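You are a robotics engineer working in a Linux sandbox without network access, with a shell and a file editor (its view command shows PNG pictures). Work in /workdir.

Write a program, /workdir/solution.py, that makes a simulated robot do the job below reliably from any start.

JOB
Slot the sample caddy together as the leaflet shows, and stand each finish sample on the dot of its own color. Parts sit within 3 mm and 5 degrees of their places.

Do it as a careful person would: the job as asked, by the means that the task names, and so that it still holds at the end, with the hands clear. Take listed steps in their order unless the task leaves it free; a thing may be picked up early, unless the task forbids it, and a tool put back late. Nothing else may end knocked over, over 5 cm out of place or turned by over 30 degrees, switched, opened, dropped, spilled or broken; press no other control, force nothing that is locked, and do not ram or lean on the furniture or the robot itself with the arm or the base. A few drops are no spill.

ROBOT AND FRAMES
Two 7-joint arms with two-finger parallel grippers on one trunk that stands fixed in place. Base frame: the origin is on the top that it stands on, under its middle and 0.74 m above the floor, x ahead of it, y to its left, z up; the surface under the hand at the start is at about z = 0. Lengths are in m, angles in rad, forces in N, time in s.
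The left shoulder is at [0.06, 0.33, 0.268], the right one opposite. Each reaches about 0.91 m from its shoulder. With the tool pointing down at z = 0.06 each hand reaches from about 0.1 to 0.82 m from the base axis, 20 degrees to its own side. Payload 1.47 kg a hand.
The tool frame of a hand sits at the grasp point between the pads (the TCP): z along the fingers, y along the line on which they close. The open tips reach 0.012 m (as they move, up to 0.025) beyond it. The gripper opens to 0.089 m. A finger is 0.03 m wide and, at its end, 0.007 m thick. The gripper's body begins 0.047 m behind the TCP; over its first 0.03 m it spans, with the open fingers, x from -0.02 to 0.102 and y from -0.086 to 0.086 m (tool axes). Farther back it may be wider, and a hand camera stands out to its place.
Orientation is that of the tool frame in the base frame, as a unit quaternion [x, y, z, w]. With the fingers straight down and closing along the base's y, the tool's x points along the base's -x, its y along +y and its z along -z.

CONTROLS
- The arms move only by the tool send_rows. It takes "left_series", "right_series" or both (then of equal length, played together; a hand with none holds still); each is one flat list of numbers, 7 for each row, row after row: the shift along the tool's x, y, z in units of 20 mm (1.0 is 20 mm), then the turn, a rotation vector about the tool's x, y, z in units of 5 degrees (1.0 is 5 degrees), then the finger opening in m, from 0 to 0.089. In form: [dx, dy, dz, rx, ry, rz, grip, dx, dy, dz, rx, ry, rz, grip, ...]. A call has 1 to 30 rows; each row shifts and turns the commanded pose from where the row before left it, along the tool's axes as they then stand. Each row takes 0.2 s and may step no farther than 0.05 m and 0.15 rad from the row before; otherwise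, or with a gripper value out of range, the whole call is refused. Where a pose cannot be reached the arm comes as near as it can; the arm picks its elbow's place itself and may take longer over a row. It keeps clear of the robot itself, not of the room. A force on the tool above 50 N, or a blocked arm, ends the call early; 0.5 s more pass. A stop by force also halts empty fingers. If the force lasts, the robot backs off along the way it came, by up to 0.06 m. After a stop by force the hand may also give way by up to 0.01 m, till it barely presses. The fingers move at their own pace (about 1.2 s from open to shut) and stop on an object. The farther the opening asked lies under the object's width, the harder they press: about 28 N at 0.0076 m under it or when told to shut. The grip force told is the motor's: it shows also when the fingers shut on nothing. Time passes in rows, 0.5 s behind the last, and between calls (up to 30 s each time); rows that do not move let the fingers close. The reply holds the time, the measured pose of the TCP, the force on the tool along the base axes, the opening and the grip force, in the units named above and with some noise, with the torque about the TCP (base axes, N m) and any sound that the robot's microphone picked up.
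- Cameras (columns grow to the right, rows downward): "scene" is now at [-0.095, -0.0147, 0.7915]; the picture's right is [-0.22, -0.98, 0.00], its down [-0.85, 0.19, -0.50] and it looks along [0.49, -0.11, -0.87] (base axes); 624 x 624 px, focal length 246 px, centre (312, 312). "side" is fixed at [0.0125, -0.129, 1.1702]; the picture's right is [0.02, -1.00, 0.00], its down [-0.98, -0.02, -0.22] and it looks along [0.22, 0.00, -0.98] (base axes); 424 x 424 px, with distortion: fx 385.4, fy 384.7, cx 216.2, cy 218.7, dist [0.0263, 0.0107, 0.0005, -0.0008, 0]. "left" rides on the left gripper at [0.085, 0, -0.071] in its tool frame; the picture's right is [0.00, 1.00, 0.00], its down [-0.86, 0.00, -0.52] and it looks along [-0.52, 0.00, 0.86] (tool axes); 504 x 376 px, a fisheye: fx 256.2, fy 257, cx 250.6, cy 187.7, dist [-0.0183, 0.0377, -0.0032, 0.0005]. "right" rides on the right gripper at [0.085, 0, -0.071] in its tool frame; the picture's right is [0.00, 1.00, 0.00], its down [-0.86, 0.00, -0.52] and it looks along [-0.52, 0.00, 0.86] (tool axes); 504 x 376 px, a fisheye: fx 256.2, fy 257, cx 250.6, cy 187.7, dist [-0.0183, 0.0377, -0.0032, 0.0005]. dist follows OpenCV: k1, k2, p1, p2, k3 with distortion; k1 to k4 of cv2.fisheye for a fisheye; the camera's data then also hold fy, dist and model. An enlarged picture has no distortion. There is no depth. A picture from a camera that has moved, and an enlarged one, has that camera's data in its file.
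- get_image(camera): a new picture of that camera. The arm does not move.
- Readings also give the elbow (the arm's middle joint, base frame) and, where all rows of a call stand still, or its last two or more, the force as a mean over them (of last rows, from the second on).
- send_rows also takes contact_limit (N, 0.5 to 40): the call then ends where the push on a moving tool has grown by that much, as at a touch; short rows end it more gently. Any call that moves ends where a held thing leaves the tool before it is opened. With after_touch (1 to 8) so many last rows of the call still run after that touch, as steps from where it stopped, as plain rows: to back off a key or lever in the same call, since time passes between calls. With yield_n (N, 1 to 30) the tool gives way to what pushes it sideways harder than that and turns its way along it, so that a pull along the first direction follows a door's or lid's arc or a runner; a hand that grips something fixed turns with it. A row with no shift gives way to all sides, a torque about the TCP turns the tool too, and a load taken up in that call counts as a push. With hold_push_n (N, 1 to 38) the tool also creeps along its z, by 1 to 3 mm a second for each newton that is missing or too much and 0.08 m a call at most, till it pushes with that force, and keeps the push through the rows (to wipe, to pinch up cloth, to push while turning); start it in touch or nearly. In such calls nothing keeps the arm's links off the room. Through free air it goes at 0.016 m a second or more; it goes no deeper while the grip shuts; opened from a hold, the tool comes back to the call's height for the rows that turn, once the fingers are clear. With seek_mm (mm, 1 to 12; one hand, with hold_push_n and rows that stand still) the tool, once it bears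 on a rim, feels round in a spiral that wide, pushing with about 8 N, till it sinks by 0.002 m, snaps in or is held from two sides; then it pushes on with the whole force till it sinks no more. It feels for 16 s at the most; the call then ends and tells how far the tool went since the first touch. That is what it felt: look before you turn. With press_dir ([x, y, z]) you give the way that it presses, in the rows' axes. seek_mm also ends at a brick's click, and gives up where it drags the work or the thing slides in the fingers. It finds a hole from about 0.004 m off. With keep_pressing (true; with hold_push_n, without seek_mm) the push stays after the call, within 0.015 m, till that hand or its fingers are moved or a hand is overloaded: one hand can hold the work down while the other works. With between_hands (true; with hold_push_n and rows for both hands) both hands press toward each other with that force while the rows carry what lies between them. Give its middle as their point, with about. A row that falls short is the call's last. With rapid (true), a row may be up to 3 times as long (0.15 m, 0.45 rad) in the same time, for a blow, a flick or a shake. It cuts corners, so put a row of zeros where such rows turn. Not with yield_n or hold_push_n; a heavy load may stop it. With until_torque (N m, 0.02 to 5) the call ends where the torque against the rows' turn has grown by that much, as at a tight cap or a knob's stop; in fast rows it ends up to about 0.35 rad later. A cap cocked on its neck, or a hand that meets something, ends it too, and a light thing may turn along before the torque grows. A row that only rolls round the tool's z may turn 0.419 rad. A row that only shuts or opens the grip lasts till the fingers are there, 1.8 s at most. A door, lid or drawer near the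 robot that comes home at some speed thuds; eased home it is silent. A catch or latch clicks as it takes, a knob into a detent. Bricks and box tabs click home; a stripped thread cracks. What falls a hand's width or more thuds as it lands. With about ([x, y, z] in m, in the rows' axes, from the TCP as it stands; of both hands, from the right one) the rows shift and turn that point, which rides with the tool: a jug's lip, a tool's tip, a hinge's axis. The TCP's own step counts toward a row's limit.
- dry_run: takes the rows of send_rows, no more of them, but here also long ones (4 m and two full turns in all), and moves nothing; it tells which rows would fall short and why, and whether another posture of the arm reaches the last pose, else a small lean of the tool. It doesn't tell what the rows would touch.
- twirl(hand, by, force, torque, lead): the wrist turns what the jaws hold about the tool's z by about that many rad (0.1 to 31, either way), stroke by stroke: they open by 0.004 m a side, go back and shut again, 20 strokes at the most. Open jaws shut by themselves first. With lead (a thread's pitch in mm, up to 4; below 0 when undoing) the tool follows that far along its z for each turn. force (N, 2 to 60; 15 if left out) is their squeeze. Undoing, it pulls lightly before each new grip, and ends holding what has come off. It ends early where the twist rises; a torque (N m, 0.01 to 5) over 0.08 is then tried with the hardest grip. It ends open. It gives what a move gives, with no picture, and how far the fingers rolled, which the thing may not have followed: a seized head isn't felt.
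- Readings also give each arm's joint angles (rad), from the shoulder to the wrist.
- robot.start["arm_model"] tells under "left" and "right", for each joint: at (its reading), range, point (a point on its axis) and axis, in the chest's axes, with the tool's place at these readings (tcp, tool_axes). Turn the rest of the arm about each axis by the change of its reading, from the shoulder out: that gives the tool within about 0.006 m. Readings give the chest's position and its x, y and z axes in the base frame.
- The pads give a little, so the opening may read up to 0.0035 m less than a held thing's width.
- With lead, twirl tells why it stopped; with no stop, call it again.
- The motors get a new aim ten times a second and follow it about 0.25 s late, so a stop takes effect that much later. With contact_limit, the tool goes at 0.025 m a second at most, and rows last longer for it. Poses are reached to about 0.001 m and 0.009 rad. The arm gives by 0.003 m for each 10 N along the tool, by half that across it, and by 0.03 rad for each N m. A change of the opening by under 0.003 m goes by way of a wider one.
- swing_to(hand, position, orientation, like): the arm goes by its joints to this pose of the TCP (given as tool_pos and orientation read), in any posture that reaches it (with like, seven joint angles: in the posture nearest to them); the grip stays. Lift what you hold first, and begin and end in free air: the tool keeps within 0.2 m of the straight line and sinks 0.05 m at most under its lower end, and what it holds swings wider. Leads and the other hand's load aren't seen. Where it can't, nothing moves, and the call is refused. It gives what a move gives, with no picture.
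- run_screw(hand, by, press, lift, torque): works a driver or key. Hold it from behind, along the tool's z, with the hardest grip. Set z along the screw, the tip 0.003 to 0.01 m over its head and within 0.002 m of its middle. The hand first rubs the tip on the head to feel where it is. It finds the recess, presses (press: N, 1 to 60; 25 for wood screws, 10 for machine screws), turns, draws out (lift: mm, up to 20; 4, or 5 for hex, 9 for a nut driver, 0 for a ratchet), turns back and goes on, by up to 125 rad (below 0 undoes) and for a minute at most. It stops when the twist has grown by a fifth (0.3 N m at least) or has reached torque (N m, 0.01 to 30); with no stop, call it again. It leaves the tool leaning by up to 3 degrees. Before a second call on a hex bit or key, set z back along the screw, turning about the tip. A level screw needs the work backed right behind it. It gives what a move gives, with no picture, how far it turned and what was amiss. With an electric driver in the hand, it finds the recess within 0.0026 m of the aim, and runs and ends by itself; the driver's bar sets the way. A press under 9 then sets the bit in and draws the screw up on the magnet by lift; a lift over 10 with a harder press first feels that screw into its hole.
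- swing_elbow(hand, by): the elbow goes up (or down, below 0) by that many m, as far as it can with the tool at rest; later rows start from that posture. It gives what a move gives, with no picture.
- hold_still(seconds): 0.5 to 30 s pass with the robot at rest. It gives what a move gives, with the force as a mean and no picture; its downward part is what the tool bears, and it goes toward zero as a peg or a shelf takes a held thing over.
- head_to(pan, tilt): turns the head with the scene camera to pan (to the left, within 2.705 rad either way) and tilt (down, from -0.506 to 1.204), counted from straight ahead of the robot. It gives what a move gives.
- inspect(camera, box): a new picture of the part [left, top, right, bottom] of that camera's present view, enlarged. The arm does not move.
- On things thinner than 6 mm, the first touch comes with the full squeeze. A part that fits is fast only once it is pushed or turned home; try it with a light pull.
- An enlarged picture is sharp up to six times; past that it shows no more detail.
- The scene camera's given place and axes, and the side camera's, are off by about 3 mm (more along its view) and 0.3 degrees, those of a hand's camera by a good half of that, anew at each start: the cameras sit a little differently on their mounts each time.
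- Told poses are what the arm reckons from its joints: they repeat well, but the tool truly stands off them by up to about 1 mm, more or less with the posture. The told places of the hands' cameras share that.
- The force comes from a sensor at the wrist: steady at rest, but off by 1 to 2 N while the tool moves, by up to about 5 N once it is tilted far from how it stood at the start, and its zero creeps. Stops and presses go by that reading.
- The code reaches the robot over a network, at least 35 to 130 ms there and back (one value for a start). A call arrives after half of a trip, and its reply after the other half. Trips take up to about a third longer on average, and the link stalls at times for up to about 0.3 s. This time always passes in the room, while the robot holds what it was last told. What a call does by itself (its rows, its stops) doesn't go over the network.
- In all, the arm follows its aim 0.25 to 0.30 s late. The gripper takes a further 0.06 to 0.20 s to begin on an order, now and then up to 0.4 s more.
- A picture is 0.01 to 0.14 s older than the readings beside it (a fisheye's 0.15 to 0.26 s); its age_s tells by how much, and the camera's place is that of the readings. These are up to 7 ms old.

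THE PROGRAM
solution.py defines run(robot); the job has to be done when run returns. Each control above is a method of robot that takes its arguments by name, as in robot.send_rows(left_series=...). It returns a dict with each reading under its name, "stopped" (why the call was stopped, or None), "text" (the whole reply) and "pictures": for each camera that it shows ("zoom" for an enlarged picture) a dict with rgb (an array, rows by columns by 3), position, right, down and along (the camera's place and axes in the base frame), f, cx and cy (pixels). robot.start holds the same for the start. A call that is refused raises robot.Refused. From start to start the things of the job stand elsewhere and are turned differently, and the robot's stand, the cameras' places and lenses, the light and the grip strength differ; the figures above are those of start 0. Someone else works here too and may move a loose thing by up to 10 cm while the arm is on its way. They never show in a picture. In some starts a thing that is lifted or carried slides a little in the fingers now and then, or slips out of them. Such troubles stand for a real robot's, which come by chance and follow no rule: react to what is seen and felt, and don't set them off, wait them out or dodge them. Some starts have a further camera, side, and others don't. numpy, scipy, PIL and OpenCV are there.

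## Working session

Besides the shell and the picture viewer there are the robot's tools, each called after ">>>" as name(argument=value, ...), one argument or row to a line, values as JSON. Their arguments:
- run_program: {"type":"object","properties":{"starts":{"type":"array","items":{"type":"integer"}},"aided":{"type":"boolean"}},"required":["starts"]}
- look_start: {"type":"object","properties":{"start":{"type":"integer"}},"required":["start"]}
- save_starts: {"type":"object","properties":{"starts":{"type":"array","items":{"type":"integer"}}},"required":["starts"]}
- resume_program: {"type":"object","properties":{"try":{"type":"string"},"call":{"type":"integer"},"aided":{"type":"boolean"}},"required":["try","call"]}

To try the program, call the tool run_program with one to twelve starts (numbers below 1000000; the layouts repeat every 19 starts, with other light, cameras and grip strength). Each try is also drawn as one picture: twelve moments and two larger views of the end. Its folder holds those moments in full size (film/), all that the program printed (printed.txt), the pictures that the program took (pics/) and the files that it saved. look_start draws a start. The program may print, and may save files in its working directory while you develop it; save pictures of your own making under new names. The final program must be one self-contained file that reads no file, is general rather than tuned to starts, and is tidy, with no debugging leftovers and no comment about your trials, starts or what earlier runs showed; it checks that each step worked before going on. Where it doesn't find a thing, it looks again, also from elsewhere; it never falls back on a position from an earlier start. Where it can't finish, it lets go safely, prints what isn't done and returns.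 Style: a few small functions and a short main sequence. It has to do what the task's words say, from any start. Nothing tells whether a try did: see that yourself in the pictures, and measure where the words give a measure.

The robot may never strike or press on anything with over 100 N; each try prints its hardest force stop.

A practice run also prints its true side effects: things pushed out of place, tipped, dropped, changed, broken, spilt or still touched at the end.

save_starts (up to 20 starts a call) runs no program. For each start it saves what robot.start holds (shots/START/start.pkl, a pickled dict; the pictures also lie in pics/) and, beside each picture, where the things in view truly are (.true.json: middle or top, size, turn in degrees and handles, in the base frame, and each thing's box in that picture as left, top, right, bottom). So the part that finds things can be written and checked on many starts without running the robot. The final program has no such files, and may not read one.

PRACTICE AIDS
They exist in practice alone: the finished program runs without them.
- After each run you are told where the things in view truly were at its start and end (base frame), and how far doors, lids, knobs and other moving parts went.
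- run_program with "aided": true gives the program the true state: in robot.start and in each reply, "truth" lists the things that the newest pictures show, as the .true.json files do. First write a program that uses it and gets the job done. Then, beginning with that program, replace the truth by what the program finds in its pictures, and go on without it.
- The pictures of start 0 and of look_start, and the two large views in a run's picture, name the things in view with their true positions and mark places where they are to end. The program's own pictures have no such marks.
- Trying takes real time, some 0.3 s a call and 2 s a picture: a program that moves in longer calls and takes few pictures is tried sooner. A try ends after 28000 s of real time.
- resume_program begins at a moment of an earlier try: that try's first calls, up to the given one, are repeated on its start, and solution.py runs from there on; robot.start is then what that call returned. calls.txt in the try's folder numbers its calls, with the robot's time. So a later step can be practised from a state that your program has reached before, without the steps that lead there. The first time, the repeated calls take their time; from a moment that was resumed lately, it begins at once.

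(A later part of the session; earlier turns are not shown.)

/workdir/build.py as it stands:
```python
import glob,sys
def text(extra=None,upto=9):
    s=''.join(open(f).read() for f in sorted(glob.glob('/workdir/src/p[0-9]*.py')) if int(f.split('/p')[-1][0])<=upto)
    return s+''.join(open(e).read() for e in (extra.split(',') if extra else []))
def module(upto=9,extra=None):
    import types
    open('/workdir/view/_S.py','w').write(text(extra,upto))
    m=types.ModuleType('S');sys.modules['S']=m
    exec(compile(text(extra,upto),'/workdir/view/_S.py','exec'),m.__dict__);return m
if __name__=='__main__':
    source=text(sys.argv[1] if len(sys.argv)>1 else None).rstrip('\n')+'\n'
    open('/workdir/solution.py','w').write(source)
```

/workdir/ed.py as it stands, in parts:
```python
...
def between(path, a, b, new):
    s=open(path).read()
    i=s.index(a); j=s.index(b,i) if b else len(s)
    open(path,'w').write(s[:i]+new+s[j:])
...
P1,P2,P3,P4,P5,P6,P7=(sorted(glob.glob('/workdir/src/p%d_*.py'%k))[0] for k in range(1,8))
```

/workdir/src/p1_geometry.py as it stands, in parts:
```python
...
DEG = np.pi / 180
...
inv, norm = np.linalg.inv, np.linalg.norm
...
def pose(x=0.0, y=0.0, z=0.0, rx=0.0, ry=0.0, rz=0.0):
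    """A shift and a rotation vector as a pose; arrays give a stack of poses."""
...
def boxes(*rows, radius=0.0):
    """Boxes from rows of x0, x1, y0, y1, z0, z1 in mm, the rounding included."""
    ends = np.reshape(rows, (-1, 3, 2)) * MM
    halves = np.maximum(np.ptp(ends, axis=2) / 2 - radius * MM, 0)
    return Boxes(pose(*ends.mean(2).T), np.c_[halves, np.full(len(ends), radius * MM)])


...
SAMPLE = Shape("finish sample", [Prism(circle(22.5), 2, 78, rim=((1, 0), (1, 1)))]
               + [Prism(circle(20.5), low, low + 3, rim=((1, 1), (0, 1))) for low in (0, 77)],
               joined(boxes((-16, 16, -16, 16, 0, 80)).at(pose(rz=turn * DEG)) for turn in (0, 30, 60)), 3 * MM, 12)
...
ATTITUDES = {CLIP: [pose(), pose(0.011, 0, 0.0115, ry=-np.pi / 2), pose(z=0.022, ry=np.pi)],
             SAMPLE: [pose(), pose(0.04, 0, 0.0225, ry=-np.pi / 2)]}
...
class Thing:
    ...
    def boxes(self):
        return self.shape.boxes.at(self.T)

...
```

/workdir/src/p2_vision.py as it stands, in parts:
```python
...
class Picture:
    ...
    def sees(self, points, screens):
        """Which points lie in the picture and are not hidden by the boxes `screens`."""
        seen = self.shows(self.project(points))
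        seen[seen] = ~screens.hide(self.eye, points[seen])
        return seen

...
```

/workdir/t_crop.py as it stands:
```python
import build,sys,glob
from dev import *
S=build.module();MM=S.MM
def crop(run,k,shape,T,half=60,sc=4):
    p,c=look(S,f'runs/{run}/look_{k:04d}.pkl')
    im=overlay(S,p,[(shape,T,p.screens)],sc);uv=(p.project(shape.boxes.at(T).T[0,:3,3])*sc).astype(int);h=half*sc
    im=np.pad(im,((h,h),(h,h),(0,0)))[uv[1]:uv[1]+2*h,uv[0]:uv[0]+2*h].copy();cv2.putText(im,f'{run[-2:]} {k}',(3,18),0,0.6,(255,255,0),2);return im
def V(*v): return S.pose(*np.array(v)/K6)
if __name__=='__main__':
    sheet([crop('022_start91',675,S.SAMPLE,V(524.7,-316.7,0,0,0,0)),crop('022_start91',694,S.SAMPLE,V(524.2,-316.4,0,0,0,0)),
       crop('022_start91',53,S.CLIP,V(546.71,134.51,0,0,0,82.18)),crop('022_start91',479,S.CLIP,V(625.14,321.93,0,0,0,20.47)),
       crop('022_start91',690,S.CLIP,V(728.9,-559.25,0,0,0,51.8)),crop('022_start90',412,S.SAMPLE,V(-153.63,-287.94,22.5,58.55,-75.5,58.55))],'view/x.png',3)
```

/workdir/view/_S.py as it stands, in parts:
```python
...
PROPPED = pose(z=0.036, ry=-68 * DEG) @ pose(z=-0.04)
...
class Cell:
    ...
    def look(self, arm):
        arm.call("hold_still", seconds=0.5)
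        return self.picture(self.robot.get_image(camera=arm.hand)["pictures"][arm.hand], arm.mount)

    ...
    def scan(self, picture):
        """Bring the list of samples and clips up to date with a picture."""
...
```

```bash
cd /workdir && cat src/p5_cell.py
```

```text
# ---------------------------------------------------------------- the work place and what is known of it

REST = np.array([1.45, 0.1, -1.2, 1.0, 0.0, 0.9])
HOVER, TRAVEL = 0.17, 0.145
DOWN = pose(ry=np.pi)
STANDING = [(SAMPLE, pose()[None]), (CLIP, pose(rz=np.arange(0, 90, 15) * DEG))]
PROPPED = pose(z=0.036, ry=-68 * DEG) @ pose(z=-0.04)
FALLEN = [(SAMPLE, pose(rz=np.arange(0, 180, 15) * DEG) @ ATTITUDES[SAMPLE][1]),
          (SAMPLE, pose(rz=np.arange(0, 360, 15) * DEG) @ PROPPED)]


def floor(height):
    return boxes((-2000, 2000, -2000, 2000, -500, height / MM))


class Cell:
    """The two arms, the room around them, the caddy and the loose things on the bench."""

    def __init__(self, robot):
        self.robot = robot
        self.arms = [Arm(robot, hand) for hand in ("left", "right")]
        self.out = list(self.arms)
        self.walls, self.ground = boxes(), lattice(0, 0.5, -0.35, 0.35, 0.004)
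        self.caddy, self.racks, self.loose = [], {}, []
        self.scene_mount, self.setbacks, self.rests = np.eye(4), 0, STANDING

    @property
    def base(self):
        return self.caddy[0]

    def things(self, but=None):
        return joined([thing.boxes for thing in self.caddy + self.loose if thing is not but] + list(self.racks.values()))

    def count(self, shape):
        return sum(thing.shape is shape for thing in self.loose)

    def other(self, arm):
        return self.arms[arm is self.arms[0]]

    def room(self, arm, parked=True):
        """What the arm has to keep clear of, apart from the bench and the things on it."""
        other = self.other(arm)
        return self.walls + POST + other.boxes_at(np.r_[REST, other.q[6]] if parked else other.q)

    def obstacles(self, arm, but):
        return self.room(arm).grown(8 * MM) + floor(0) + self.things(but)

    def built(self):
        """The base and what is in it, as one shape."""
        solids = [solid.at(inv(self.base.T) @ thing.T) for thing in self.caddy for solid in thing.shape.solids]
        return Shape("caddy", solids, BASE.boxes, 3 * MM, marks=BASE.marks)

    # moving about

    def go(self, arm, q, height=TRAVEL):
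        for posture in arm.route(q, self.room(arm, parked=False) + floor(TRAVEL), height):
            arm.swing(posture)

    def park(self, arm, **height):
        if arm in self.out:
            self.go(arm, np.r_[REST, arm.q[6]], **height)
            self.out.remove(arm)

    def travel(self, arm, q):
        self.park(self.other(arm))
        self.out = [arm]
        try:
            self.go(arm, q)
        except Failed:
            arm.dead_ends = np.vstack([arm.dead_ends, q])
            raise

    # looking

    def picture(self, data, mount=np.eye(4)):
        picture = Picture(data, mount)
        picture.screens = self.walls + POST + joined(arm.boxes_at(arm.q, loaded=False) for arm in self.arms)
        picture.mat = commonest_tone(picture, self.ground[::5, ::5], picture.screens + self.things())
        return picture

    def look(self, arm):
        arm.call("hold_still", seconds=0.5)
        return self.picture(self.robot.get_image(camera=arm.hand)["pictures"][arm.hand], arm.mount)

    def zoom(self, T):
        """An enlarged picture of the place T by the scene camera."""
        middle = np.clip(self.scene.project(T[:3, 3]), 60, self.scene.size - 60).astype(int)
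        reply = self.robot.inspect(camera="scene", box=np.r_[middle - 60, middle + 60].tolist())
        return self.picture(reply["pictures"]["zoom"], self.scene_mount)

    def view(self, picture, but=None):
        return picture, picture.screens + self.things(but)

    def find_room(self):
        """Find the bench and its walls, take the arms out of the way, and look again for all of it and the base."""
        self.caddy, self.racks, self.loose = [], {}, []
        for _ in range(2):
            self.walls = boxes()
            self.scene = self.picture(self.robot.get_image(camera="scene")["pictures"]["scene"])
            self.bench, self.ground, self.walls = find_bench(self.scene, self.scene.screens)
            for arm in self.arms:
                self.park(arm, height=min(0.24, arm.tool[2, 3] - 0.04))
        base = find_base(self.scene, self.scene.screens, self.bench, self.ground)
        if base.score < 0.4:
            raise Failed("the base is not in view")
        self.caddy = [Thing(BASE, base.T)]

    def calibrate(self, arm):
        """Look at the base from all sides: that tells its pose and how the hand camera sits on its mount."""
        base, pictures = self.base, []
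        above = base.T @ pose(z=0.24, rz=np.arange(8) * np.pi / 4) @ DOWN
        q, cost = arm.postures_for(above[:, None], arm.hand_boxes(arm.gap), self.room(arm))
        if np.isinf(cost.min()):
            raise Failed(f"the {arm.hand} hand cannot get over the base")
        for roll in np.linspace(-2.4, 2.4, 4) * np.sign(-arm.q[6] or 1):
            self.travel(arm, np.r_[q[cost.argmin(), :6], roll])
            pictures.append(self.look(arm))
        views = [self.view(picture, but=base) for picture in pictures]
        near = base.T @ grid(x=(0.018, 0.003), y=(0.018, 0.003))
        seen = np.array([locate([view], BASE, near, 2 * MM, doubt(5, 5, 0, 0, 0, 1)).T for view in views])
        errors = seen[:, :3, 3].mean(0) - seen[:, :3, 3]
        rough = pose(*np.mean([error @ picture.T[:3, :3] for error, picture in zip(errors, pictures)], 0))
        for picture in pictures:
            picture.T = picture.T @ rough
        fit = refine(views, BASE, pose(*errors[0]) @ seen[0], doubt(5, 5, 0, 0, 0, 1), 3 * MM, doubt(2, 2, 2, 0.2, 0.2, 0.2))
        if fit.score < 0.75:
            raise Failed(f"the {arm.hand} hand camera does not see the base")
        base.T, arm.mount = fit.T, arm.mount @ rough @ fit.mount
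        for picture in pictures:
            picture.T = picture.T @ fit.mount
        return pictures

    def calibrate_scene(self, picture):
        """From its picture of the base, whose pose is known, tell how the scene camera sits on its mount."""
        fit = refine([self.view(picture, but=self.base)], BASE, self.base.T, doubt(), 12 * MM, doubt(3, 3, 4, 0.3, 0.3, 0.3))
        if fit.score < 0.5:
            raise Failed("the scene camera does not see the base")
        self.scene_mount = self.scene_mount @ fit.mount

    def caddy_view(self, picture):
        held = joined(arm.load.boxes.at(arm.tool) for arm in self.arms if arm.load)
        return picture, picture.screens + held + joined(thing.boxes for thing in self.loose)

    def follow_caddy(self, picture):
        """Fit the caddy in a picture and note where it has been pushed to. Returns the pose as that picture has it."""
        T, shape, view = self.base.T, self.built(), self.caddy_view(picture)
        near = T @ grid(x=(0.008, 0.002), y=(0.008, 0.002), rz=(3 * DEG, DEG))
        fit = track([view], shape, T, near, doubt(2, 2, 0.5, 0.2, 0.2, 1))
        if fit.share < 0.65:
            rests = pose(z=BASE_TOP, rz=heading(T) + np.arange(-30, 31, 3) * DEG)
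            fits = search(*view, shape, rests, self.ground[norm(self.ground - T[:3, 3], axis=-1) < 0.12])
            fit = max([fit] + fits, key=lambda fit: fit.score)
        if fit.score < 0.55:
            raise Failed("the caddy is not seen well")
        for thing in self.caddy:
            thing.T = pose(*fit.T[:2, 3], BASE_TOP, rz=heading(fit.T)) @ inv(T) @ thing.T
        return fit.T

    def look_twice(self, arm, T):
        """Pictures of the place T by a hand camera and the scene camera, made to agree on the caddy, and its pose."""
        picture, close_up = self.look(arm), self.zoom(T)
        base = self.follow_caddy(picture) if apart(pose(*T[:2, 3]), self.base.T) < 0.13 else self.base.T
        fit = refine([self.caddy_view(close_up)], self.built(), base, doubt(), 4 * MM, doubt(2, 2, 1, 0.05, 0.05, 0.1))
        if fit.share > 0.6:
            close_up.T = close_up.T @ fit.mount
        return [picture, close_up], base

    def find_racks(self, pictures):
        """Look for the racks that are not known yet; the boards in them become loose things."""
        for shape, boards in RACKS:
            if shape not in self.racks:
                rests = pose(rz=heading(self.bench) + np.arange(4) * np.pi / 2)
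                fits = (fit for picture in pictures for fit in search(*self.view(picture), shape, rests, self.ground))
                if fit := next((fit for fit in fits if fit.share > 0.68 and fit.shown > 0.7), None):
                    T = refine([self.view(picture) for picture in pictures], shape, fit.T, doubt(2, 2, 0, 0, 0, 1), 2 * MM).T
                    self.racks[shape] = shape.boxes[:1].at(T)
                    self.loose += [Thing(board.shape, T @ board.T) for board in boards]

    def discover(self, picture, shape, rests):
        """A sample or a wooden clip in the picture that is not known yet."""
        view = picture, picture.screens + self.things().grown(3 * MM)
        for fit in search(*view, shape, rests, self.ground[norm(self.ground - picture.eye, axis=-1) < 0.6]):
            color = disc_color(*view, Thing(shape, fit.T).top)
            is_likely = color[0] - color[2] > (0.34 if shape is CLIP else -np.inf)
            if is_likely and fit.share > 0.7 and fit.shown > 0.7 and stands_out(*view, shape, fit.T):
                return Thing(shape, fit.T, [color])

    def scan(self, picture):
        """Bring the list of samples and clips up to date with a picture."""
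        self.loose = [thing for thing in self.loose if not is_gone(*self.view(picture, but=thing), thing)]
        for thing in self.loose:
            thing.colors.append(disc_color(*self.view(picture, but=thing), thing.top))
        for shape, rests in self.rests:
            while self.count(shape) < 12 and (thing := self.discover(picture, shape, rests)):
                self.loose.append(thing)

    def in_sight(self, picture, screens, spots):
        """Which spots of the bench are near enough and wholly in view, with room for a thing on them."""
        seen = norm(spots - picture.eye, axis=1) < 0.55
        for offset in ((0, 0, 0.02), (0, 0, 0.08), (0.02, 0, 0), (-0.02, 0, 0), (0, 0.02, 0), (0, -0.02, 0)):
            seen[seen] = picture.sees(spots[seen] + offset, screens)
        return seen

    def lookouts(self, spots):
        """Arms and postures to look from, first those whose camera sees the most of the spots."""
        options = []
        for arm in self.arms:
            q, screens = RANDOM.permutation(arm.pool[arm.pool_tools[:, 2, 3] < 0.42])[:250], self.room(arm) + self.things()
            for posture in q[arm.room_left(q, self.room(arm) + floor(TRAVEL), TRAVEL) > 0.04]:
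                count = self.in_sight(arm.sight(posture), screens + arm.boxes_at(posture), spots).sum()
                options.append((count / (6 + norm(posture - arm.q) + 3 * (arm not in self.out)), arm, posture))
        return [option[1:] for option in sorted(options, key=lambda option: -option[0])]

    def look_at(self, spots):
        for arm, posture in self.lookouts(spots)[:6]:
            with suppress(Failed):
                self.travel(arm, posture)
                return self.look(arm)
        raise Failed("no arm gets to where it could look")

    def survey(self, done, pictures=()):
        """Look over the bench from one place after another until `done` is true."""
        spots = self.ground[7:-7:5, 7:-7:5].reshape(-1, 3)
        pictures, unseen = list(pictures), spots
        for looks in range(30):
            if done():
                return
            if looks > 12:
                self.rests = STANDING + FALLEN
            picture = pictures.pop() if pictures else self.look_at(unseen)
            self.find_racks([picture])
            self.scan(picture)
            seen = self.in_sight(*self.view(picture), unseen)
            unseen = unseen[~seen] if pictures or 0 < seen.mean() < 1 else spots
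        raise Failed("not all parts are found")
```

```bash
cd /workdir && cat src/p6_work.py src/p7_job.py
```

```text
# ---------------------------------------------------------------- planning a grip

@dataclass
class Grip:
    """The tool's pose in a thing's frame, the thing's width between the pads, and the opening to take it with."""
    T: np.ndarray
    width: float
    opening: float
    cost: float = 0.0

    @property
    def release(self):
        return min(self.width + 7 * MM, self.opening)


def grips(width, opening, rows, frames=pose()[None]):
    """Grips, best first, from rows of the finger tips' x and z and the tool's lean in each frame (mm and degrees)."""
    tool = DOWN @ pose(z=-tip_reach(width * MM))
    return [Grip(frame @ pose(x * MM, 0, z * MM, ry=lean * DEG) @ tool, width * MM, opening * MM, 2 * rank ** 0.8)
            for rank, (x, z, lean) in enumerate(rows) for frame in frames]


@dataclass
class Handling:
    """How high above its seat a kind of part can first touch and is past all rims, and its grips in each attitude.

    The first grip of a thing on its side is the one that serves best to stand it up."""
    entry: float
    inside: float
    grips: list


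LEANS = (0, 15, -15, 30, -30, 45, -45)
CUBE_GRIPS = [(0, 14, lean) for lean in LEANS[:5]] + [(x, 14, lean) for x in (7, -7) for lean in LEANS]
FALLEN_CUBE_GRIPS = [(-4, 11.5, -35), (0, 15.5, 55), (15, 14, 0), (-15, 14, 0)] + CUBE_GRIPS
ROLLER_GRIPS = [(-8, 14.5, -35), (8, 17.5, 55)] + [(x, 14, lean) for x in (0, 25, -25) for lean in LEANS[:5]]
HANDLING = {
    DIVIDER: Handling(0.01, 0.005, [grips(6, 24, [(0, 20, 0), (0, 22, -15), (0, 22, 15)])]),
    LONG_SIDE: Handling(0.05, 0.005, [grips(6, 24, [(-64, 22, 0), (-64, 33, -25), (-67, 32, -20), (-70, 32, -15),
                                                    (-72, 33, -10)])]),
    HANDLE: Handling(0.05, 0.005, [grips(6, 24, [(-25, 95, 0), (-10, 97, -15)])]),
    CLIP: Handling(0.012, 0.006, [grips(23, 33, CUBE_GRIPS),
                                  grips(23, 33, FALLEN_CUBE_GRIPS, inv(ATTITUDES[CLIP][1]) @ CLIP.turns),
                                  grips(23, 33, FALLEN_CUBE_GRIPS, [inv(ATTITUDES[CLIP][2])])]),
    SAMPLE: Handling(0.06, 0.02, [grips(45, 55, [(0, 63, lean) for lean in LEANS]),
                                  grips(45, 55, ROLLER_GRIPS, [inv(ATTITUDES[SAMPLE][1])])
                                  + grips(80, 89, [(0, 0, 0)], [pose(z=0.04) @ UPRIGHT])])}


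@dataclass
class Way:
    """How an arm gets to a grip of a thing at T: from a posture at hovering height down a straight line."""
    cost: float
    thing: Thing = None
    arm: Arm = None
    grip: Grip = None
    T: np.ndarray = None
    posture: np.ndarray = None
    seats: np.ndarray = None

    @property
    def back(self):
        return upward(self.thing.shape, self.T, self.grip.T)

    def tool(self, height=0.0):
        """The tool's pose at that height above the grip, on this way to the thing as it was last measured."""
        return shifted(self.thing.T @ self.grip.T, height * self.back)


def upward(shape, poses, grip):
    """The way back from a grip, for each m of height: along the tool for a thing on the mat, else straight up."""
    along = (poses @ grip)[..., :3, 2]
    return np.where(shape.boxes.at(poses).lowest()[..., None] < 3 * MM, along / along[..., 2:], [0, 0, 1])


def shifted(T, shift):
    return pose(*np.moveaxis(shift, -1, 0)) @ T


def ways_in(cell, arm, thing, poses, grip):
    """For a thing at each of the poses, the tool's way from hovering height to the grip, and the room left on it."""
    hand, tools = arm.hand_boxes(grip.opening), poses @ grip.T
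    rise = HOVER - np.minimum(thing.shape.boxes.at(poses).lowest(), hand.at(tools).lowest())
    paths = shifted(tools[:, None], (upward(thing.shape, poses, grip.T) * rise[:, None])[:, None] * np.linspace([1], [0], 9))
    gaps = hand.at(paths.reshape(-1, 4, 4)).gap(cell.obstacles(arm, but=thing))
    return paths, gaps.reshape(len(paths), -1).min(1)


def best_way(cell, arm, thing, poses, grip):
    """The best of those ways, chosen more freely after setbacks; its cost is infinite where there is none."""
    poses = poses[((poses @ grip.T)[:, 2, 2] < -0.5) & (abs((poses @ grip.T)[:, 2, 1]) < 0.3)]
    if not len(poses):
        return Way(np.inf)
    paths, gaps = ways_in(cell, arm, thing, poses, grip)
    free, hand = np.flatnonzero(gaps > 0.5 * MM), arm.hand_boxes(grip.opening)
    if not len(free):
        return Way(np.inf)
    q, cost = arm.postures_for(paths[free], hand, cell.obstacles(arm, but=thing))
    aloof = hand.at(paths[free].reshape(-1, 4, 4)).gap(cell.room(arm) + arm.balls[arm.link < 1])
    cost += 0.01 / gaps[free] + np.interp(aloof.reshape(len(free), -1).min(1), [0.008, 0.02, 0.028], [80, 8, 0])
    cost += RANDOM.uniform(0, 4 * cell.setbacks, len(free))
    return Way(cost.min(), thing, arm, grip, poses[free[cost.argmin()]], q[cost.argmin()])


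def plan(cell, thing, seats):
    """The best way to take a thing so that it can be put at one of the seats (in the base's frame)."""
    best = Way(np.inf)
    for grip in HANDLING[thing.shape].grips[thing.tipped]:
        for arm in cell.arms:
            way = best_way(cell, arm, thing, thing.T @ thing.shape.turns, grip)
            if way.cost < best.cost:
                way.cost += best_way(cell, arm, thing, cell.base.T @ seats, replace(grip, opening=grip.release)).cost
                way.cost += grip.cost + (arm not in cell.out)
                best = min(best, way, key=lambda way: way.cost)
        if best.cost < grip.cost + 14:
            break
    return replace(best, seats=seats)


# ---------------------------------------------------------------- taking and placing

def measure(cell, pictures, thing, span):
    """Fit a thing that should lie within `span` of where it was last seen; else it is no longer known."""
    turn, place = 12 * DEG * (thing.shape is CLIP or thing.tipped), pose(*thing.middle, rz=heading(thing.T))
    near = grid(x=(span * (3 if thing.shape in BOARDS else 1), 2 * MM), y=(span, 2 * MM), rz=(turn, 6 * DEG))
    views = [cell.view(picture, but=thing) for picture in pictures]
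    fit = track(views, thing.shape, thing.T, place @ near @ inv(place) @ thing.T, rest_doubt(thing, 3, 5, slack=0.2))
    if fit.score < 0.6:
        cell.loose.remove(thing)
        cell.scan(pictures[-1])
        raise Failed(f"the {thing.shape.name} is not where it was")
    thing.T = fit.T
    if thing.shape is CLIP and (seen := clip_attitude(*views[-1], thing))[:3, 2] @ thing.T[:3, 2] < 0.7:
        thing.T = seen
        raise Failed("the corner clip lies on another face")


def feel(arm, *targets):
    """Go gently through free air."""
    if arm.move(*targets, contact_limit=6) or apart(arm.tool, targets[-1]) > 3 * MM:
        raise Failed(f"the {arm.hand} hand is held up on its way")


def rise(arm, back):
    """Draw the hand back to hovering height, along `back`."""
    height = HOVER - arm.hand_boxes(arm.gap, arm.load).at(arm.aim).lowest()
    if height > 5 * MM:
        arm.move(shifted(arm.aim, back * height))


def holds(way):
    return abs(way.arm.gap - way.grip.width) < 3 * MM


def between_pads(T, nominal):
    """A held thing's pose T in the tool's frame, as far as flat pads let it differ from the nominal one."""
    return pose(*vector(T @ inv(nominal)) * [1, 0, 1, 0, 1, 0]) @ nominal


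def take(cell, way):
    """Measure a thing from above, a board also from one side, then take it and lift it."""
    arm, thing = way.arm, way.thing
    thing.T = way.T
    cell.travel(arm, way.posture)
    hover = arm.aim
    aside = 0.1 * np.sign((inv(hover) @ cell.base.T)[1, 3]) * (thing.shape in BOARDS)
    arm.move(hover @ pose(y=aside), opening=way.grip.opening)
    pictures = [cell.look(arm)]
    measure(cell, pictures, thing, 0.01)
    cell.scan(pictures[0])
    if ways_in(cell, arm, thing, thing.T[None], way.grip)[1] < 0:
        raise Failed(f"something is in the way of the {thing.shape.name}")
    if aside:
        arm.move(hover)
    try:
        feel(arm, way.tool(0.045))
        measure(cell, pictures + [cell.look(arm)], thing, 0.004)
        feel(arm, way.tool(0.04), way.tool())
        arm.move(opening=0)
        if not holds(way):
            arm.move(opening=way.grip.opening)
            raise Failed(f"the fingers did not close on the {thing.shape.name}")
        arm.load = Thing(thing.shape, between_pads(inv(arm.tool) @ thing.T, inv(way.grip.T)))
        cell.loose.remove(thing)
    finally:
        rise(arm, way.back)


def corners_apart(shape, A, B):
    return norm(apply(A, core(shape, 1)) - apply(B, core(shape, 1)), axis=1).max()


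def measure_held(arm, pictures):
    """The held thing's pose in the tool's frame. The two pictures tell whether it has slid in the fingers."""
    shape, held, tool = arm.load.shape, arm.load.T, pictures[0].T @ inv(arm.camera @ arm.mount)
    views = [(picture, picture.screens) for picture in pictures]
    if shape in BOARDS:
        slides = pose(z=0.02) @ grid(x=(0.01, 0.002), z=(0.022, 0.002), ry=(18 * DEG, 1.5 * DEG)) @ pose(z=-0.02)
        fit = track(views, shape, tool @ held, tool @ slides @ held, doubt(1.5, 0.5, 1.5, 0.4, 1.5, 0.4))
    else:
        slides = pose(z=-0.008) @ grid(z=(0.008, 0.001))
        fit = track(views, shape, tool @ held, slides @ tool @ held, doubt(0, 0.5, 1.5, 0.4, 0, 0.4))
    if fit.share < 0.5 and shape in BOARDS:
        raise Failed(f"the {shape.name} is not seen well in the fingers")
    seen = between_pads(inv(tool) @ fit.T, held)
    if fit.share > 0.72 and corners_apart(shape, seen, held) > 3 * MM:
        arm.load.T = seen
    return inv(tool) @ refine(views[:1], shape, tool @ arm.load.T, doubt(0.1, 0.5, 0.05, 0.4, 0.05, 0.4), 1.5 * MM).T


def line_up(cell, way, seat):
    """The tool pose that puts the held thing at the seat; the caddy is measured in the same picture as the thing."""
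    arm, before = way.arm, cell.base.T
    pictures, base = cell.look_twice(arm, arm.tool @ arm.load.T)
    if not holds(way):
        raise Failed(f"the {arm.load.shape.name} has left the fingers")
    grip, goal = replace(way.grip, T=inv(measure_held(arm, pictures))), base @ seat
    if apart(goal, before @ seat) > 0.015:
        raise Failed("the caddy has been moved")
    if ways_in(cell, arm, arm.load, goal[None], grip)[1] < -2 * MM:
        raise Failed(f"the {arm.load.shape.name} is held too badly to be put in")
    return goal @ grip.T


def lower(way, home):
    """Lower the held thing to its seat; where it stays on a rim, feel round for the way in."""
    arm, shape, how = way.arm, way.thing.shape, HANDLING[way.thing.shape]

    def is_above(height):
        return arm.tool[2, 3] - home[2, 3] > height and holds(way)

    arm.move(pose(z=how.entry + 0.002) @ home, pose(z=-0.006) @ home, contact_limit=8)
    if is_above(2.5 * MM):
        arm.press(15)
    if is_above(how.inside):
        arm.press(1, seek_mm=3)
    lag = (home - arm.tool)[:2, 3]
    if shape is SAMPLE and not is_above(how.inside) and norm(lag) > 0.8 * MM:
        arm.move(pose(z=0.005) @ arm.aim, pose(*lag, 0.005) @ arm.aim)
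        arm.move(pose(z=-0.011) @ arm.aim, contact_limit=8)
    if is_above(how.inside) or not holds(way):
        raise Failed(f"the {shape.name} does not go in")


def let_go(cell, way):
    way.arm.move(opening=way.grip.release)
    way.arm.load = None
    cell.loose.append(way.thing)


def put(cell, taken):
    """Carry the held thing over one of its seats, line it up, push it home and let go."""
    arm, thing = taken.arm, taken.thing
    if not holds(taken):
        raise Failed(f"the {thing.shape.name} has left the fingers")
    way = best_way(cell, arm, thing, cell.base.T @ taken.seats, replace(taken.grip, opening=taken.grip.release))
    if np.isinf(way.cost):
        raise Failed(f"the {thing.shape.name} cannot be brought to its place")
    cell.travel(arm, way.posture)
    seat = inv(cell.base.T) @ way.T
    try:
        feel(arm, shifted(line_up(cell, way, seat), (HANDLING[thing.shape].entry + 0.006) * way.back))
        lower(way, line_up(cell, way, seat))
        thing.T = cell.base.T @ seat
        let_go(cell, way)
    finally:
        rise(arm, way.back)


def put_back(cell, way):
    """Set the held thing down where it was taken from or, with no way back, right below the hand."""
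    arm = way.arm
    with suppress(Failed):
        cell.travel(arm, way.posture)
        feel(arm, way.tool(0.08), way.tool(0.003))
    if holds(way):
        arm.move(pose(z=-0.004 - arm.load.boxes.at(arm.aim).lowest()) @ arm.aim, contact_limit=6)
    let_go(cell, way)
    rise(arm, way.back)


def carry(cell, way):
    """Take a thing and put it at one of its seats. If that fails, it is put back, or looked for if it has fallen."""
    take(cell, way)
    try:
        retry(4, put, cell, way)
    except Failed:
        if holds(way):
            put_back(cell, way)
        else:
            way.arm.load = None
            cell.loose.insert(0, way.thing)
            cell.rests = STANDING + FALLEN
        raise


# ---------------------------------------------------------------- the job

@dataclass
class Place:
    """Where a part belongs, in the base's frame; a sample's place has the color of its dot."""
    shape: Shape
    T: np.ndarray
    color: np.ndarray = None


def leaflet_places():
    """The places in the order of the leaflet's steps."""
    return ([Place(DIVIDER, pose(0, y * MM)) for y in SLOTS_Y]
            + [Place(LONG_SIDE, pose(x * MM, rz=np.pi / 2)) for x in SIDES_X] + [Place(HANDLE, pose(rz=np.pi / 2))]
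            + [Place(CLIP, pose(x * MM, y * MM, 38 * MM)) for x in SIDES_X for y in (96, -96)]
            + [Place(SAMPLE, pose(x * MM, y * MM)) for x, y in DOTS])


def all_found(cell, places):
    return all(cell.count(place.shape) >= sum(other.shape is place.shape for other in places) for place in places)


def prepare(cell, places):
    """Find the room and the base, calibrate the cameras, read the dots' colors and find the parts."""
    cell.find_room()
    base = cell.base
    close_up = cell.zoom(base.T)
    pictures = [picture for arm in cell.arms for picture in cell.calibrate(arm)]
    cell.find_racks(pictures)
    cell.survey(lambda: all_found(cell, places), pictures)
    cell.calibrate_scene(close_up)
    for place in places:
        if place.shape is SAMPLE:
            place.color = np.nanmedian([disc_color(*cell.view(picture, but=base), base.T @ place.T) for picture in pictures], 0)


def parts_for(cell, places):
    """The loose things that could fill the first place; samples are paired with the dots by their colors."""
    things = [thing for thing in cell.loose if thing.shape is places[0].shape]
    if places[0].shape is not SAMPLE:
        return things
    change = np.array([[thing.color - place.color for thing in things] for place in places])
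    change -= 0.7 * change.mean(-1, keepdims=True)
    return [things[linear_sum_assignment((change ** 2).sum(-1))[1][0]]]


def free_spots(cell):
    """Seats on the mat in front of the robot, well apart, with room all round, and turned every way."""
    spots, best = cell.ground[15:-15:5, 15:-15:5].reshape(-1, 3), []
    spots = spots[spots[:, 0] > 0.1]
    around = cell.things() + cell.room(cell.arms[0]) + cell.room(cell.arms[1])
    worth = Boxes(pose(*spots.T)[:, None] @ pose(z=0.02), np.zeros((1, 4))).gap(around, far=0.14)
    worth -= 0.1 * norm(spots - cell.base.T[:3, 3], axis=1)
    for _ in range(8):
        best.append(pose(*spots[worth.argmax()], rz=np.arange(8) * np.pi / 4))
        worth[norm(spots - spots[worth.argmax()], axis=1) < 0.15] = -1
    return inv(cell.base.T) @ np.vstack(best)


def can_stand_up(cell, thing, seat):
    """Whether a thing that lies on its side at the seat can be taken there so as to stand it up."""
    grip = HANDLING[thing.shape].grips[1][0]
    return any(best_way(cell, arm, thing, cell.base.T @ seat @ thing.shape.turns, grip).cost < 60 for arm in cell.arms)


def detours(cell, thing, seats):
    """Ways to carry a thing to a free spot first, turning it up if it has fallen, or to clear away one beside it."""
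    spots = free_spots(cell)
    for tipped, attitude in enumerate(ATTITUDES.get(thing.shape, [])[:thing.tipped + 1]):
        way = plan(cell, thing, (spots @ attitude)[[tipped != 1 or can_stand_up(cell, thing, spot @ attitude) for spot in spots]])
        yield replace(way, cost=way.cost + 30 + 90 * tipped)
    for other in [other for other in cell.loose if other.shape in ATTITUDES and 0 < apart(other.T, thing.T) < 0.2]:
        way = plan(cell, other, spots)
        cell.loose.remove(other)
        way.cost += plan(cell, thing, spots if thing.tipped else seats).cost + 30
        cell.loose.append(other)
        yield way


def next_way(cell, things, seats):
    """The way to carry one of the things to one of the seats or, where that is much harder, a detour."""
    ways = []
    for thing in things:
        ways.append(Way(np.inf) if thing.tipped else plan(cell, thing, seats))
        if ways[-1].cost < 40:
            return ways[-1]
    way = min([*ways, *detours(cell, things[0], seats)], key=lambda way: way.cost)
    if np.isinf(way.cost):
        raise Failed(f"no grip serves for the {things[0].shape.name}")
    return way


def is_seated(cell, arm, thing):
    """Whether a thing is seen at the seat where it was just put, at first or second sight; else it is loose."""
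    seat, is_board = inv(cell.base.T) @ thing.T, thing.shape in BOARDS
    near = pose(z=0.006 * is_board) @ grid(x=(0.006, 0.002), y=(0.006, 0.002), z=(0.006 * is_board, 0.002))
    spread = doubt(1.5, 1.5, 1.5, 1, 1, 1) if is_board else doubt(1.5, 1.5, 0, 0, 0, 1)
    for again in (False, True):
        if again:
            arm.move(arm.aim @ pose(z=-0.03, rz=0.6))
        pictures, base = cell.look_twice(arm, thing.T)
        fit = track([cell.view(picture, but=thing) for picture in pictures], thing.shape, base @ seat, base @ seat @ near, spread)
        if fit.share > 0.5 and apart(fit.T, base @ seat) < 3.2 * MM:
            thing.T = cell.base.T @ seat
            return True
    thing.T = fit.T
    return False


def fill(cell, places):
    """Put the right part into the first of the places, trying again where something goes wrong."""
    place = places[0]
    seats, trouble = place.T @ place.shape.turns, f"the {place.shape.name} does not stay in its place"
    for cell.setbacks in range(12):
        cell.survey(lambda: all_found(cell, places))
        try:
            way = next_way(cell, parts_for(cell, places), seats)
            carry(cell, way)
            if way.seats is seats and is_seated(cell, way.arm, way.thing):
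                cell.loose.remove(way.thing)
                return cell.caddy.append(way.thing)
        except Failed as failure:
            trouble = str(failure)
    raise Failed(trouble)


def run(robot):
    cell, places = Cell(robot), leaflet_places()
    try:
        retry(3, prepare, cell, places)
        while places:
            fill(cell, places)
            places.pop(0)
    except Failed as failure:
        print(f"Stopped: {failure}. Not placed: {', '.join(place.shape.name for place in places)}.")
    for arm in cell.arms:
        with suppress(Failed):
            cell.park(arm)
```

```bash
cd /workdir && cat t_x.py dev.py t_plan.py fake.py drop.py ed.py; ls runs | tail -12
```

```text
from t_crop import *
import time
def test(run,lo,hi,P):
  for f in sorted(glob.glob(f'runs/{run}/look_*.pkl')):
    k=int(f[-8:-4])
    if not lo<=k<=hi: continue
    p,c=look(S,f)
    if not p.fisheye: continue
    c.loose=[t for t in c.loose if np.linalg.norm(t.middle-P)>0.05];n=len(c.loose);c.rests=S.STANDING+S.FALLEN
    old=list(c.loose);t0=time.time();c.scan(p)
    best=[]
    view=p,p.screens+S.joined([t.boxes for t in old+c.caddy]+list(c.racks.values())).grown(3*MM)
    for sh,r in c.rests:
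        fs=[x for x in S.search(*view,sh,r,c.ground[np.linalg.norm(c.ground-P,axis=-1)<0.06]) if np.linalg.norm(S.Thing(sh,x.T).middle-P)<0.015]
        best.append(f'{fs[0].share:.2f}/{fs[0].shown:.2f}/{int(S.stands_out(*view,sh,fs[0].T))}' if fs else '-')
    if p.sees(np.array([P]),S.boxes())[0] and np.linalg.norm(p.eye-P)<0.6: print(k,f'{np.linalg.norm(p.eye-P):.2f} {time.time()-t0:.1f}s',best,[(t.shape.name[:6],t.middle*1e3,t.T[:3,2]) for t in c.loose if t not in old])
test('022_start85',636,900,np.array((0.595,0.134,0.038)))
test('022_start87',259,900,np.array((0.037,0.056,0.011)))
c,places=state(S,glob.glob('runs/022_start87/state_08_*')[0])
for a in c.arms: a.dead_ends=np.zeros((0,7))
t=[t for t in c.loose if t.shape is S.CLIP and abs(t.T[0,3]-0.118)<0.01][0];t.T=S.pose(0.037,0.056,rz=np.radians(-43))
try: w=S.next_way(c,[t],places[0].T@t.shape.turns);print(w.cost,w.arm.hand,S.vector(w.grip.T@S.inv(S.DOWN))*K6)
except S.Failed as e: print(e)
import json,pickle,glob,numpy as np,cv2
from PIL import Image
np.set_printoptions(suppress=True,precision=2,linewidth=200)
K6=np.array([1e3]*3+[180/np.pi]*3)
def load(path):
    if path.endswith('.pkl'):
        d=pickle.load(open(path,'rb'))
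        return list(d['pictures'].values())[0] if 'pictures' in d else d
    d=json.load(open(path[:-4]+'.json'));d={k:(np.array(v) if isinstance(v,list) else v) for k,v in d.items()}
    d['rgb']=np.array(Image.open(path))[...,:3];return d
def shapes(S): return {s.name:s for s in (S.DIVIDER,S.LONG_SIDE,S.HANDLE,S.CLIP,S.SAMPLE,S.BASE,S.RACKS[0][0],S.RACKS[1][0])}
def look(S,path):
    """(picture, cell) as they were when that picture was taken"""
    d=pickle.load(open(path,'rb'));p=S.Picture(d['data']);p.T=d['T'];p.mat=d['mat'];p.screens=S.Boxes(*d['screens'])
    c=S.Cell.__new__(S.Cell);N=shapes(S)
    c.caddy=[S.Thing(N[n],T) for n,T in d['caddy']];c.loose=[S.Thing(N[n],T,col) for n,T,col in d['loose']]
    c.racks={N[n]:S.Boxes(*b) for n,b in d['racks'].items()};c.bench=d['bench'];c.walls=S.Boxes(*d['walls'])
    g=d['ground'];n=int(round(np.linalg.norm(g[1,0]-g[0,0])/0.004))+1;m=int(round(np.linalg.norm(g[0,1]-g[0,0])/0.004))+1
    c.ground=g[0,0]+np.linspace(0,1,n)[:,None,None]*(g[1,0]-g[0,0])+np.linspace(0,1,m)[None,:,None]*(g[0,1]-g[0,0])
    c.d=d
    return p,c
def overlay(S,pic,items,sc=2):
    im=cv2.resize(np.asarray(pic.data['rgb'],np.uint8),None,fx=sc,fy=sc,interpolation=cv2.INTER_CUBIC)
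    im=((im/255.)**0.75*255).astype(np.uint8)
    for shape,T,screens in items:
        e=S.in_view(pic,screens,S.front_edges(pic,shape,T),T)
        if not len(e): continue
        uv,n,s=S.edge_pixels(pic,e,T);px=np.maximum(0.0003*s,2.0);m,st=S.nearest_edges(pic,uv,n,px)
        ok=np.clip(st/0.03-0.7,0,1)/(1+(m/(0.4*px))**2)>0.35
        for (u,v),o in zip(uv*sc-0.5,ok): cv2.circle(im,(int(u*16),int(v*16)),12,(0,255,0) if o else (255,0,0),-1,cv2.LINE_AA,4)
    return im
def sheet(ims,name,cols=2):
    h=max(i.shape[0] for i in ims);w=max(i.shape[1] for i in ims)
    ims=[np.pad(i,((0,h-i.shape[0]),(0,w-i.shape[1]),(0,0))) for i in ims]
    while len(ims)%cols: ims.append(ims[0]*0)
    Image.fromarray(np.vstack([np.hstack(ims[k:k+cols]) for k in range(0,len(ims),cols)])).save(name)
def state(S,path):
    N={k:v for k,v in vars(S).items() if isinstance(v,(S.Shape,type))};N.update({f"rack{i}":r[0] for i,r in enumerate(S.RACKS)});N['robot']=None
    class U(pickle.Unpickler):
        def persistent_load(s,k): return N[k]
    return U(open(path,'rb')).load()
import build,time,fake,sys
from dev import *
S=build.module();MM=S.MM
FALL=sys.argv[1]=='fall';rng=np.random.default_rng(int(sys.argv[2]))
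_route=S.Arm.route
def route(a,goal,obstacles,height):
    try: return _route(a,goal,obstacles,height)
    except S.Failed:
        ends=np.array([a.q,goal]);hand=a.hand_boxes(a.gap,a.load);pl=hand.at(a.tool_at(ends))
        0 and print('ROUTE',a.hand,'load',bool(a.load),*ends,'clear',a.clearance(ends,hand,obstacles)*1e3,'hand',pl.gap(obstacles)*1e3,'low',pl.lowest()*1e3,'tools',*a.tool_at(ends)[:,:3,3]*1e3,*a.tool_at(ends)[:,:3,2],'line',a.room_left(np.linspace(*ends,12),obstacles,height)*1e3);raise
S.Arm.route=route
def fall(c,t):
    att=S.ATTITUDES[t.shape][1 if t.shape is S.SAMPLE or rng.random()<0.7 else 2]
    obst=c.things(but=t)+c.room(c.arms[0])+c.room(c.arms[1])+c.arms[0].balls[c.arms[0].link<1]+c.arms[1].balls[c.arms[1].link<1]
    for _ in range(50):
        a,yaw=rng.uniform(0,2*np.pi,2)
        if t.shape is S.SAMPLE and rng.random()<0.6: yaw=a+np.pi/2
        d=np.linspace(0,rng.uniform(0.03,0.16),60)
        Ts=S.pose(t.T[0,3]+d*np.cos(a),t.T[1,3]+d*np.sin(a),rz=yaw)@att
        g=t.shape.boxes.at(Ts).gap(obst)
        if g[0]>0:
            k=np.argmax(g<0)-1 if (g<0).any() else -1
            t.T=Ts[k];return g[k]
for i in map(int,sys.argv[3:]):
    c=fake.cell_for(S,i);t0=time.time();line=f'{i}: '
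    w=c.walls;c.walls=c.start_walls
    try:
        for a in c.arms: c.park(a,height=min(0.24,a.tool[2,3]-0.04))
    except S.Failed as e: line+=f'PARK {e} '
    c.walls=w
    order=['grey','brown','black','white','yellow','red']
    def carry(c,way):
        global line
        t=way.thing;arm=way.arm;g=[n for n,x in enumerate(S.HANDLING[t.shape].grips[t.tipped]) if x is way.grip][0]
        c.travel(arm,way.posture);arm.load=S.Thing(t.shape,S.inv(way.grip.T))
        try:
            w2=S.best_way(c,arm,t,c.base.T@way.seats,S.replace(way.grip,opening=way.grip.release));c.travel(arm,w2.posture)
        finally: arm.load=None
        t.T=w2.T
        line+=f' {t.shape.name.split()[-1][0]}{arm.hand[0].upper()}{g}({way.cost:.0f})'+(f'{(t.middle[:2]*1e3).round()}' if FALL and t.middle[2]<0.045 else '')
    for k,p in enumerate(S.leaflet_places()):
        shape=p.shape;goals=p.T@shape.turns
        ts=[t for t in c.loose if t.shape is shape and (shape is not S.SAMPLE or t.colors[0]==order[k-11])]
        if ts and FALL and shape in S.BOARDS: c.loose.remove(ts[0])
        elif ts:
            if FALL:
                ts=ts[:1];g=fall(c,ts[0]);line+=f'\n   {shape.name} {ts[0].middle[:2]*1e3} up {ts[0].T[2,2]:.0f} gap {g*1e3:.0f}:'
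            t=ts[0]
            try:
                for _ in range(7):
                    way=S.next_way(c,ts,goals)
                    try: carry(c,way)
                    except S.Failed as e: line+=' (no route)';continue
                    if way.seats is goals: t=way.thing;break
                    line+='>' if way.thing in ts else '>other>'
                else: line+=' [LOOP]'
            except S.Failed as e: line+=f' [{shape.name} {t.T[:2,3]} {e}]'
            c.loose.remove(t)
        c.caddy.append(S.Thing(shape,c.base.T@goals[S.RANDOM.integers(shape.symmetry)]))
    print(line,f'{time.time()-t0:.0f}s swings',sum(getattr(a,'swings',0) for a in c.arms),flush=True)
"""A cell built from a saved start and its true places, with a robot that only keeps its joint angles."""
import pickle,numpy as np
from truth import truth
def cell_for(S,i):
    class R:
        Refused=ValueError
    r=R();r.start=pickle.load(open(f'/workdir/shots/{i}/start.pkl','rb'))
    c=S.Cell(r);p=c.picture(r.start['pictures']['scene'])
    c.bench,c.ground,c.walls=S.find_bench(p,p.screens)
    T=truth(i);yaw=-0.1047
    TR=[S.pose(*np.mean([t['centre'][:2] for t in T if t['name'] in n],0),rz=yaw) for n in (['short divider'],['long side','handle panel'])]
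    base=TR[0]@S.pose(0,-0.2455,0.02)
    c.caddy=[S.Thing(S.BASE,base)]
    c.start_walls=c.walls
    c.walls=c.walls[:3]+S.boxes((-8,300,-217,217,-50,315)).at(base@S.pose(0.219,0,-0.02,ry=S.LEAFLET_LEAN))
    for (shape,boards),t in zip(S.RACKS,TR):
        c.racks[shape]=shape.boxes[:1].at(t);c.loose+=[S.Thing(b.shape,t@b.T) for b in boards]
    for t in T:
        sh=S.CLIP if 'clip' in t['name'] else S.SAMPLE if 'sample' in t['name'] else None
        if sh: c.loose.append(S.Thing(sh,S.pose(*t['centre'][:2],rz=np.radians(t['yaw'])),[t['name'].split()[0]]))
    for a in c.arms:
        a.reading=dict(a.reading)
        def swing(q,a=a): a.reading[f'{a.hand}_joint angles']=list(q);a.aim=a.tool_at(np.array(q));a.swings=getattr(a,'swings',0)+1
        a.swing=swing
    return c
def places(S):
    MM=S.MM
    return ([(S.DIVIDER,S.pose(0,y*MM)) for y in S.SLOTS_Y]+[(S.LONG_SIDE,S.pose(x*MM,rz=np.pi/2)) for x in S.SIDES_X]+[(S.HANDLE,S.pose(rz=np.pi/2))]
      +[(S.CLIP,S.pose(x*MM,y*MM,38*MM)) for x in S.SIDES_X for y in (96,-96)]+[(S.SAMPLE,S.pose(x*MM,y*MM)) for x,y in S.DOTS])

# ---- development: drop things on purpose to practise the recovery
DROP_RNG = np.random.default_rng()
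DROPS = {CLIP: 2, SAMPLE: 2}
GUARD, SHOW = 2600, 3
_take2 = take
def take(c, w):
    _take2(c, w)
    shape, arm = w.thing.shape, w.arm
    left = {CLIP: 4, SAMPLE: 6}.get(shape, 0) - sum(t.shape is shape for t in c.caddy)
    if DROPS.get(shape) and not getattr(c, "dropped", None) == len(c.caddy) and DROP_RNG.random() < DROPS[shape] / left + 0.2:
        DROPS[shape] -= 1; c.dropped = len(c.caddy)
        tilt = DROP_RNG.choice([-1, 1]) * DROP_RNG.uniform(0.2, 0.5)
        hover = arm.aim
        arm.move(hover @ pose(**{DROP_RNG.choice(["rx", "ry"]): tilt}))
        arm.move(opening=w.grip.opening + 0.004)
        arm.move(hover, opening=0)
        arm.move(opening=0)
        say("DROPPED", shape.name)
def sub(path, old, new, count=1):
    s=open(path).read()
    assert s.count(old)>=1,(path,old)
    open(path,'w').write(s.replace(old,new,count))
def between(path, a, b, new):
    s=open(path).read()
    i=s.index(a); j=s.index(b,i) if b else len(s)
    open(path,'w').write(s[:i]+new+s[j:])
import glob
P1,P2,P3,P4,P5,P6,P7=(sorted(glob.glob('/workdir/src/p%d_*.py'%k))[0] for k in range(1,8))
021_start80
021_start81
021_start82
021_start83
022_start84
022_start85
022_start86
022_start87
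022_start88
022_start89
022_start90
022_start91
```

```bash
cd /workdir && python3 - <<'E'
from ed import *
between(P5,'PROPPED = ','\n\ndef floor','''PROPPED = pose(z=0.036, ry=-68 * DEG) @ pose(z=-0.04)
FALLEN = [(SAMPLE, np.vstack([pose(rz=np.arange(0, 180, 15) * DEG) @ ATTITUDES[SAMPLE][1],
                              pose(rz=np.arange(0, 360, 15) * DEG) @ PROPPED]))]
''')
E
cat > t_x.py <<'E'
from t_crop import *
import time
def test(run,lo,hi,P):
  for f in sorted(glob.glob(f'runs/{run}/look_*.pkl')):
    k=int(f[-8:-4])
    if not lo<=k<=hi: continue
    p,c=look(S,f)
    if not p.fisheye: continue
    if not (p.sees(np.array([P]),S.boxes())[0] and np.linalg.norm(p.eye-P)<0.6): continue
    c.loose=[t for t in c.loose if np.linalg.norm(t.middle-P)>0.05];n=len(c.loose);c.rests=S.STANDING+S.FALLEN
    old=list(c.loose);t0=time.time();c.scan(p)
    print(k,f'{np.linalg.norm(p.eye-P):.2f} {time.time()-t0:.1f}s',[(t.shape.name[:6],t.middle*1e3,t.T[:3,2]) for t in c.loose if t not in old])
test('022_start85',636,900,np.array((0.595,0.134,0.038)))
E
OMP_NUM_THREADS=2 python3 t_x.py
```

```text
639 0.31 1.4s [('finish', array([595.22, 131.57,  31.19]), array([ 0.9 , -0.09,  0.44]))]
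643 0.50 2.3s []
662 0.58 5.3s []
665 0.42 1.6s []
671 0.60 4.5s []
688 0.43 2.0s []
696 0.43 5.3s []
703 0.57 0.3s []
719 0.58 1.4s []
723 0.50 2.5s []
742 0.51 2.0s [('finish', array([593.95, 137.43,  33.14]), array([ 0.89, -0.05,  0.46]))]
746 0.29 1.5s [('finish', array([594.15, 134.6 ,  35.98]), array([ 0.91, -0.07,  0.41]))]
749 0.15 0.9s [('finish', array([594.75, 134.22,  40.5 ]), array([ 0.88, -0.07,  0.47]))]
770 0.50 1.8s []
773 0.58 2.1s [('finish', array([596.32, 140.32,  43.39]), array([ 0.88, -0.27,  0.39]))]
780 0.36 5.9s [('finish', array([592.97, 133.26,  39.41]), array([ 0.89, -0.06,  0.45]))]
794 0.58 0.9s [('finish', array([593.86, 139.21,  36.52]), array([ 0.87, -0.07,  0.49]))]
802 0.46 1.6s [('finish', array([595.07, 128.76,  29.46]), array([-0.82,  0.46,  0.34]))]
840 0.58 1.8s [('finish', array([593.52, 133.58,  37.88]), array([ 0.89, -0.11,  0.45]))]
843 0.52 0.9s []
853 0.46 4.6s [('finish', array([594.55, 131.43,  35.01]), array([ 0.9 , -0.1 ,  0.43]))]
878 0.27 1.3s [('finish', array([594.35, 134.89,  32.4 ]), array([ 0.9 , -0.06,  0.43]))]
```

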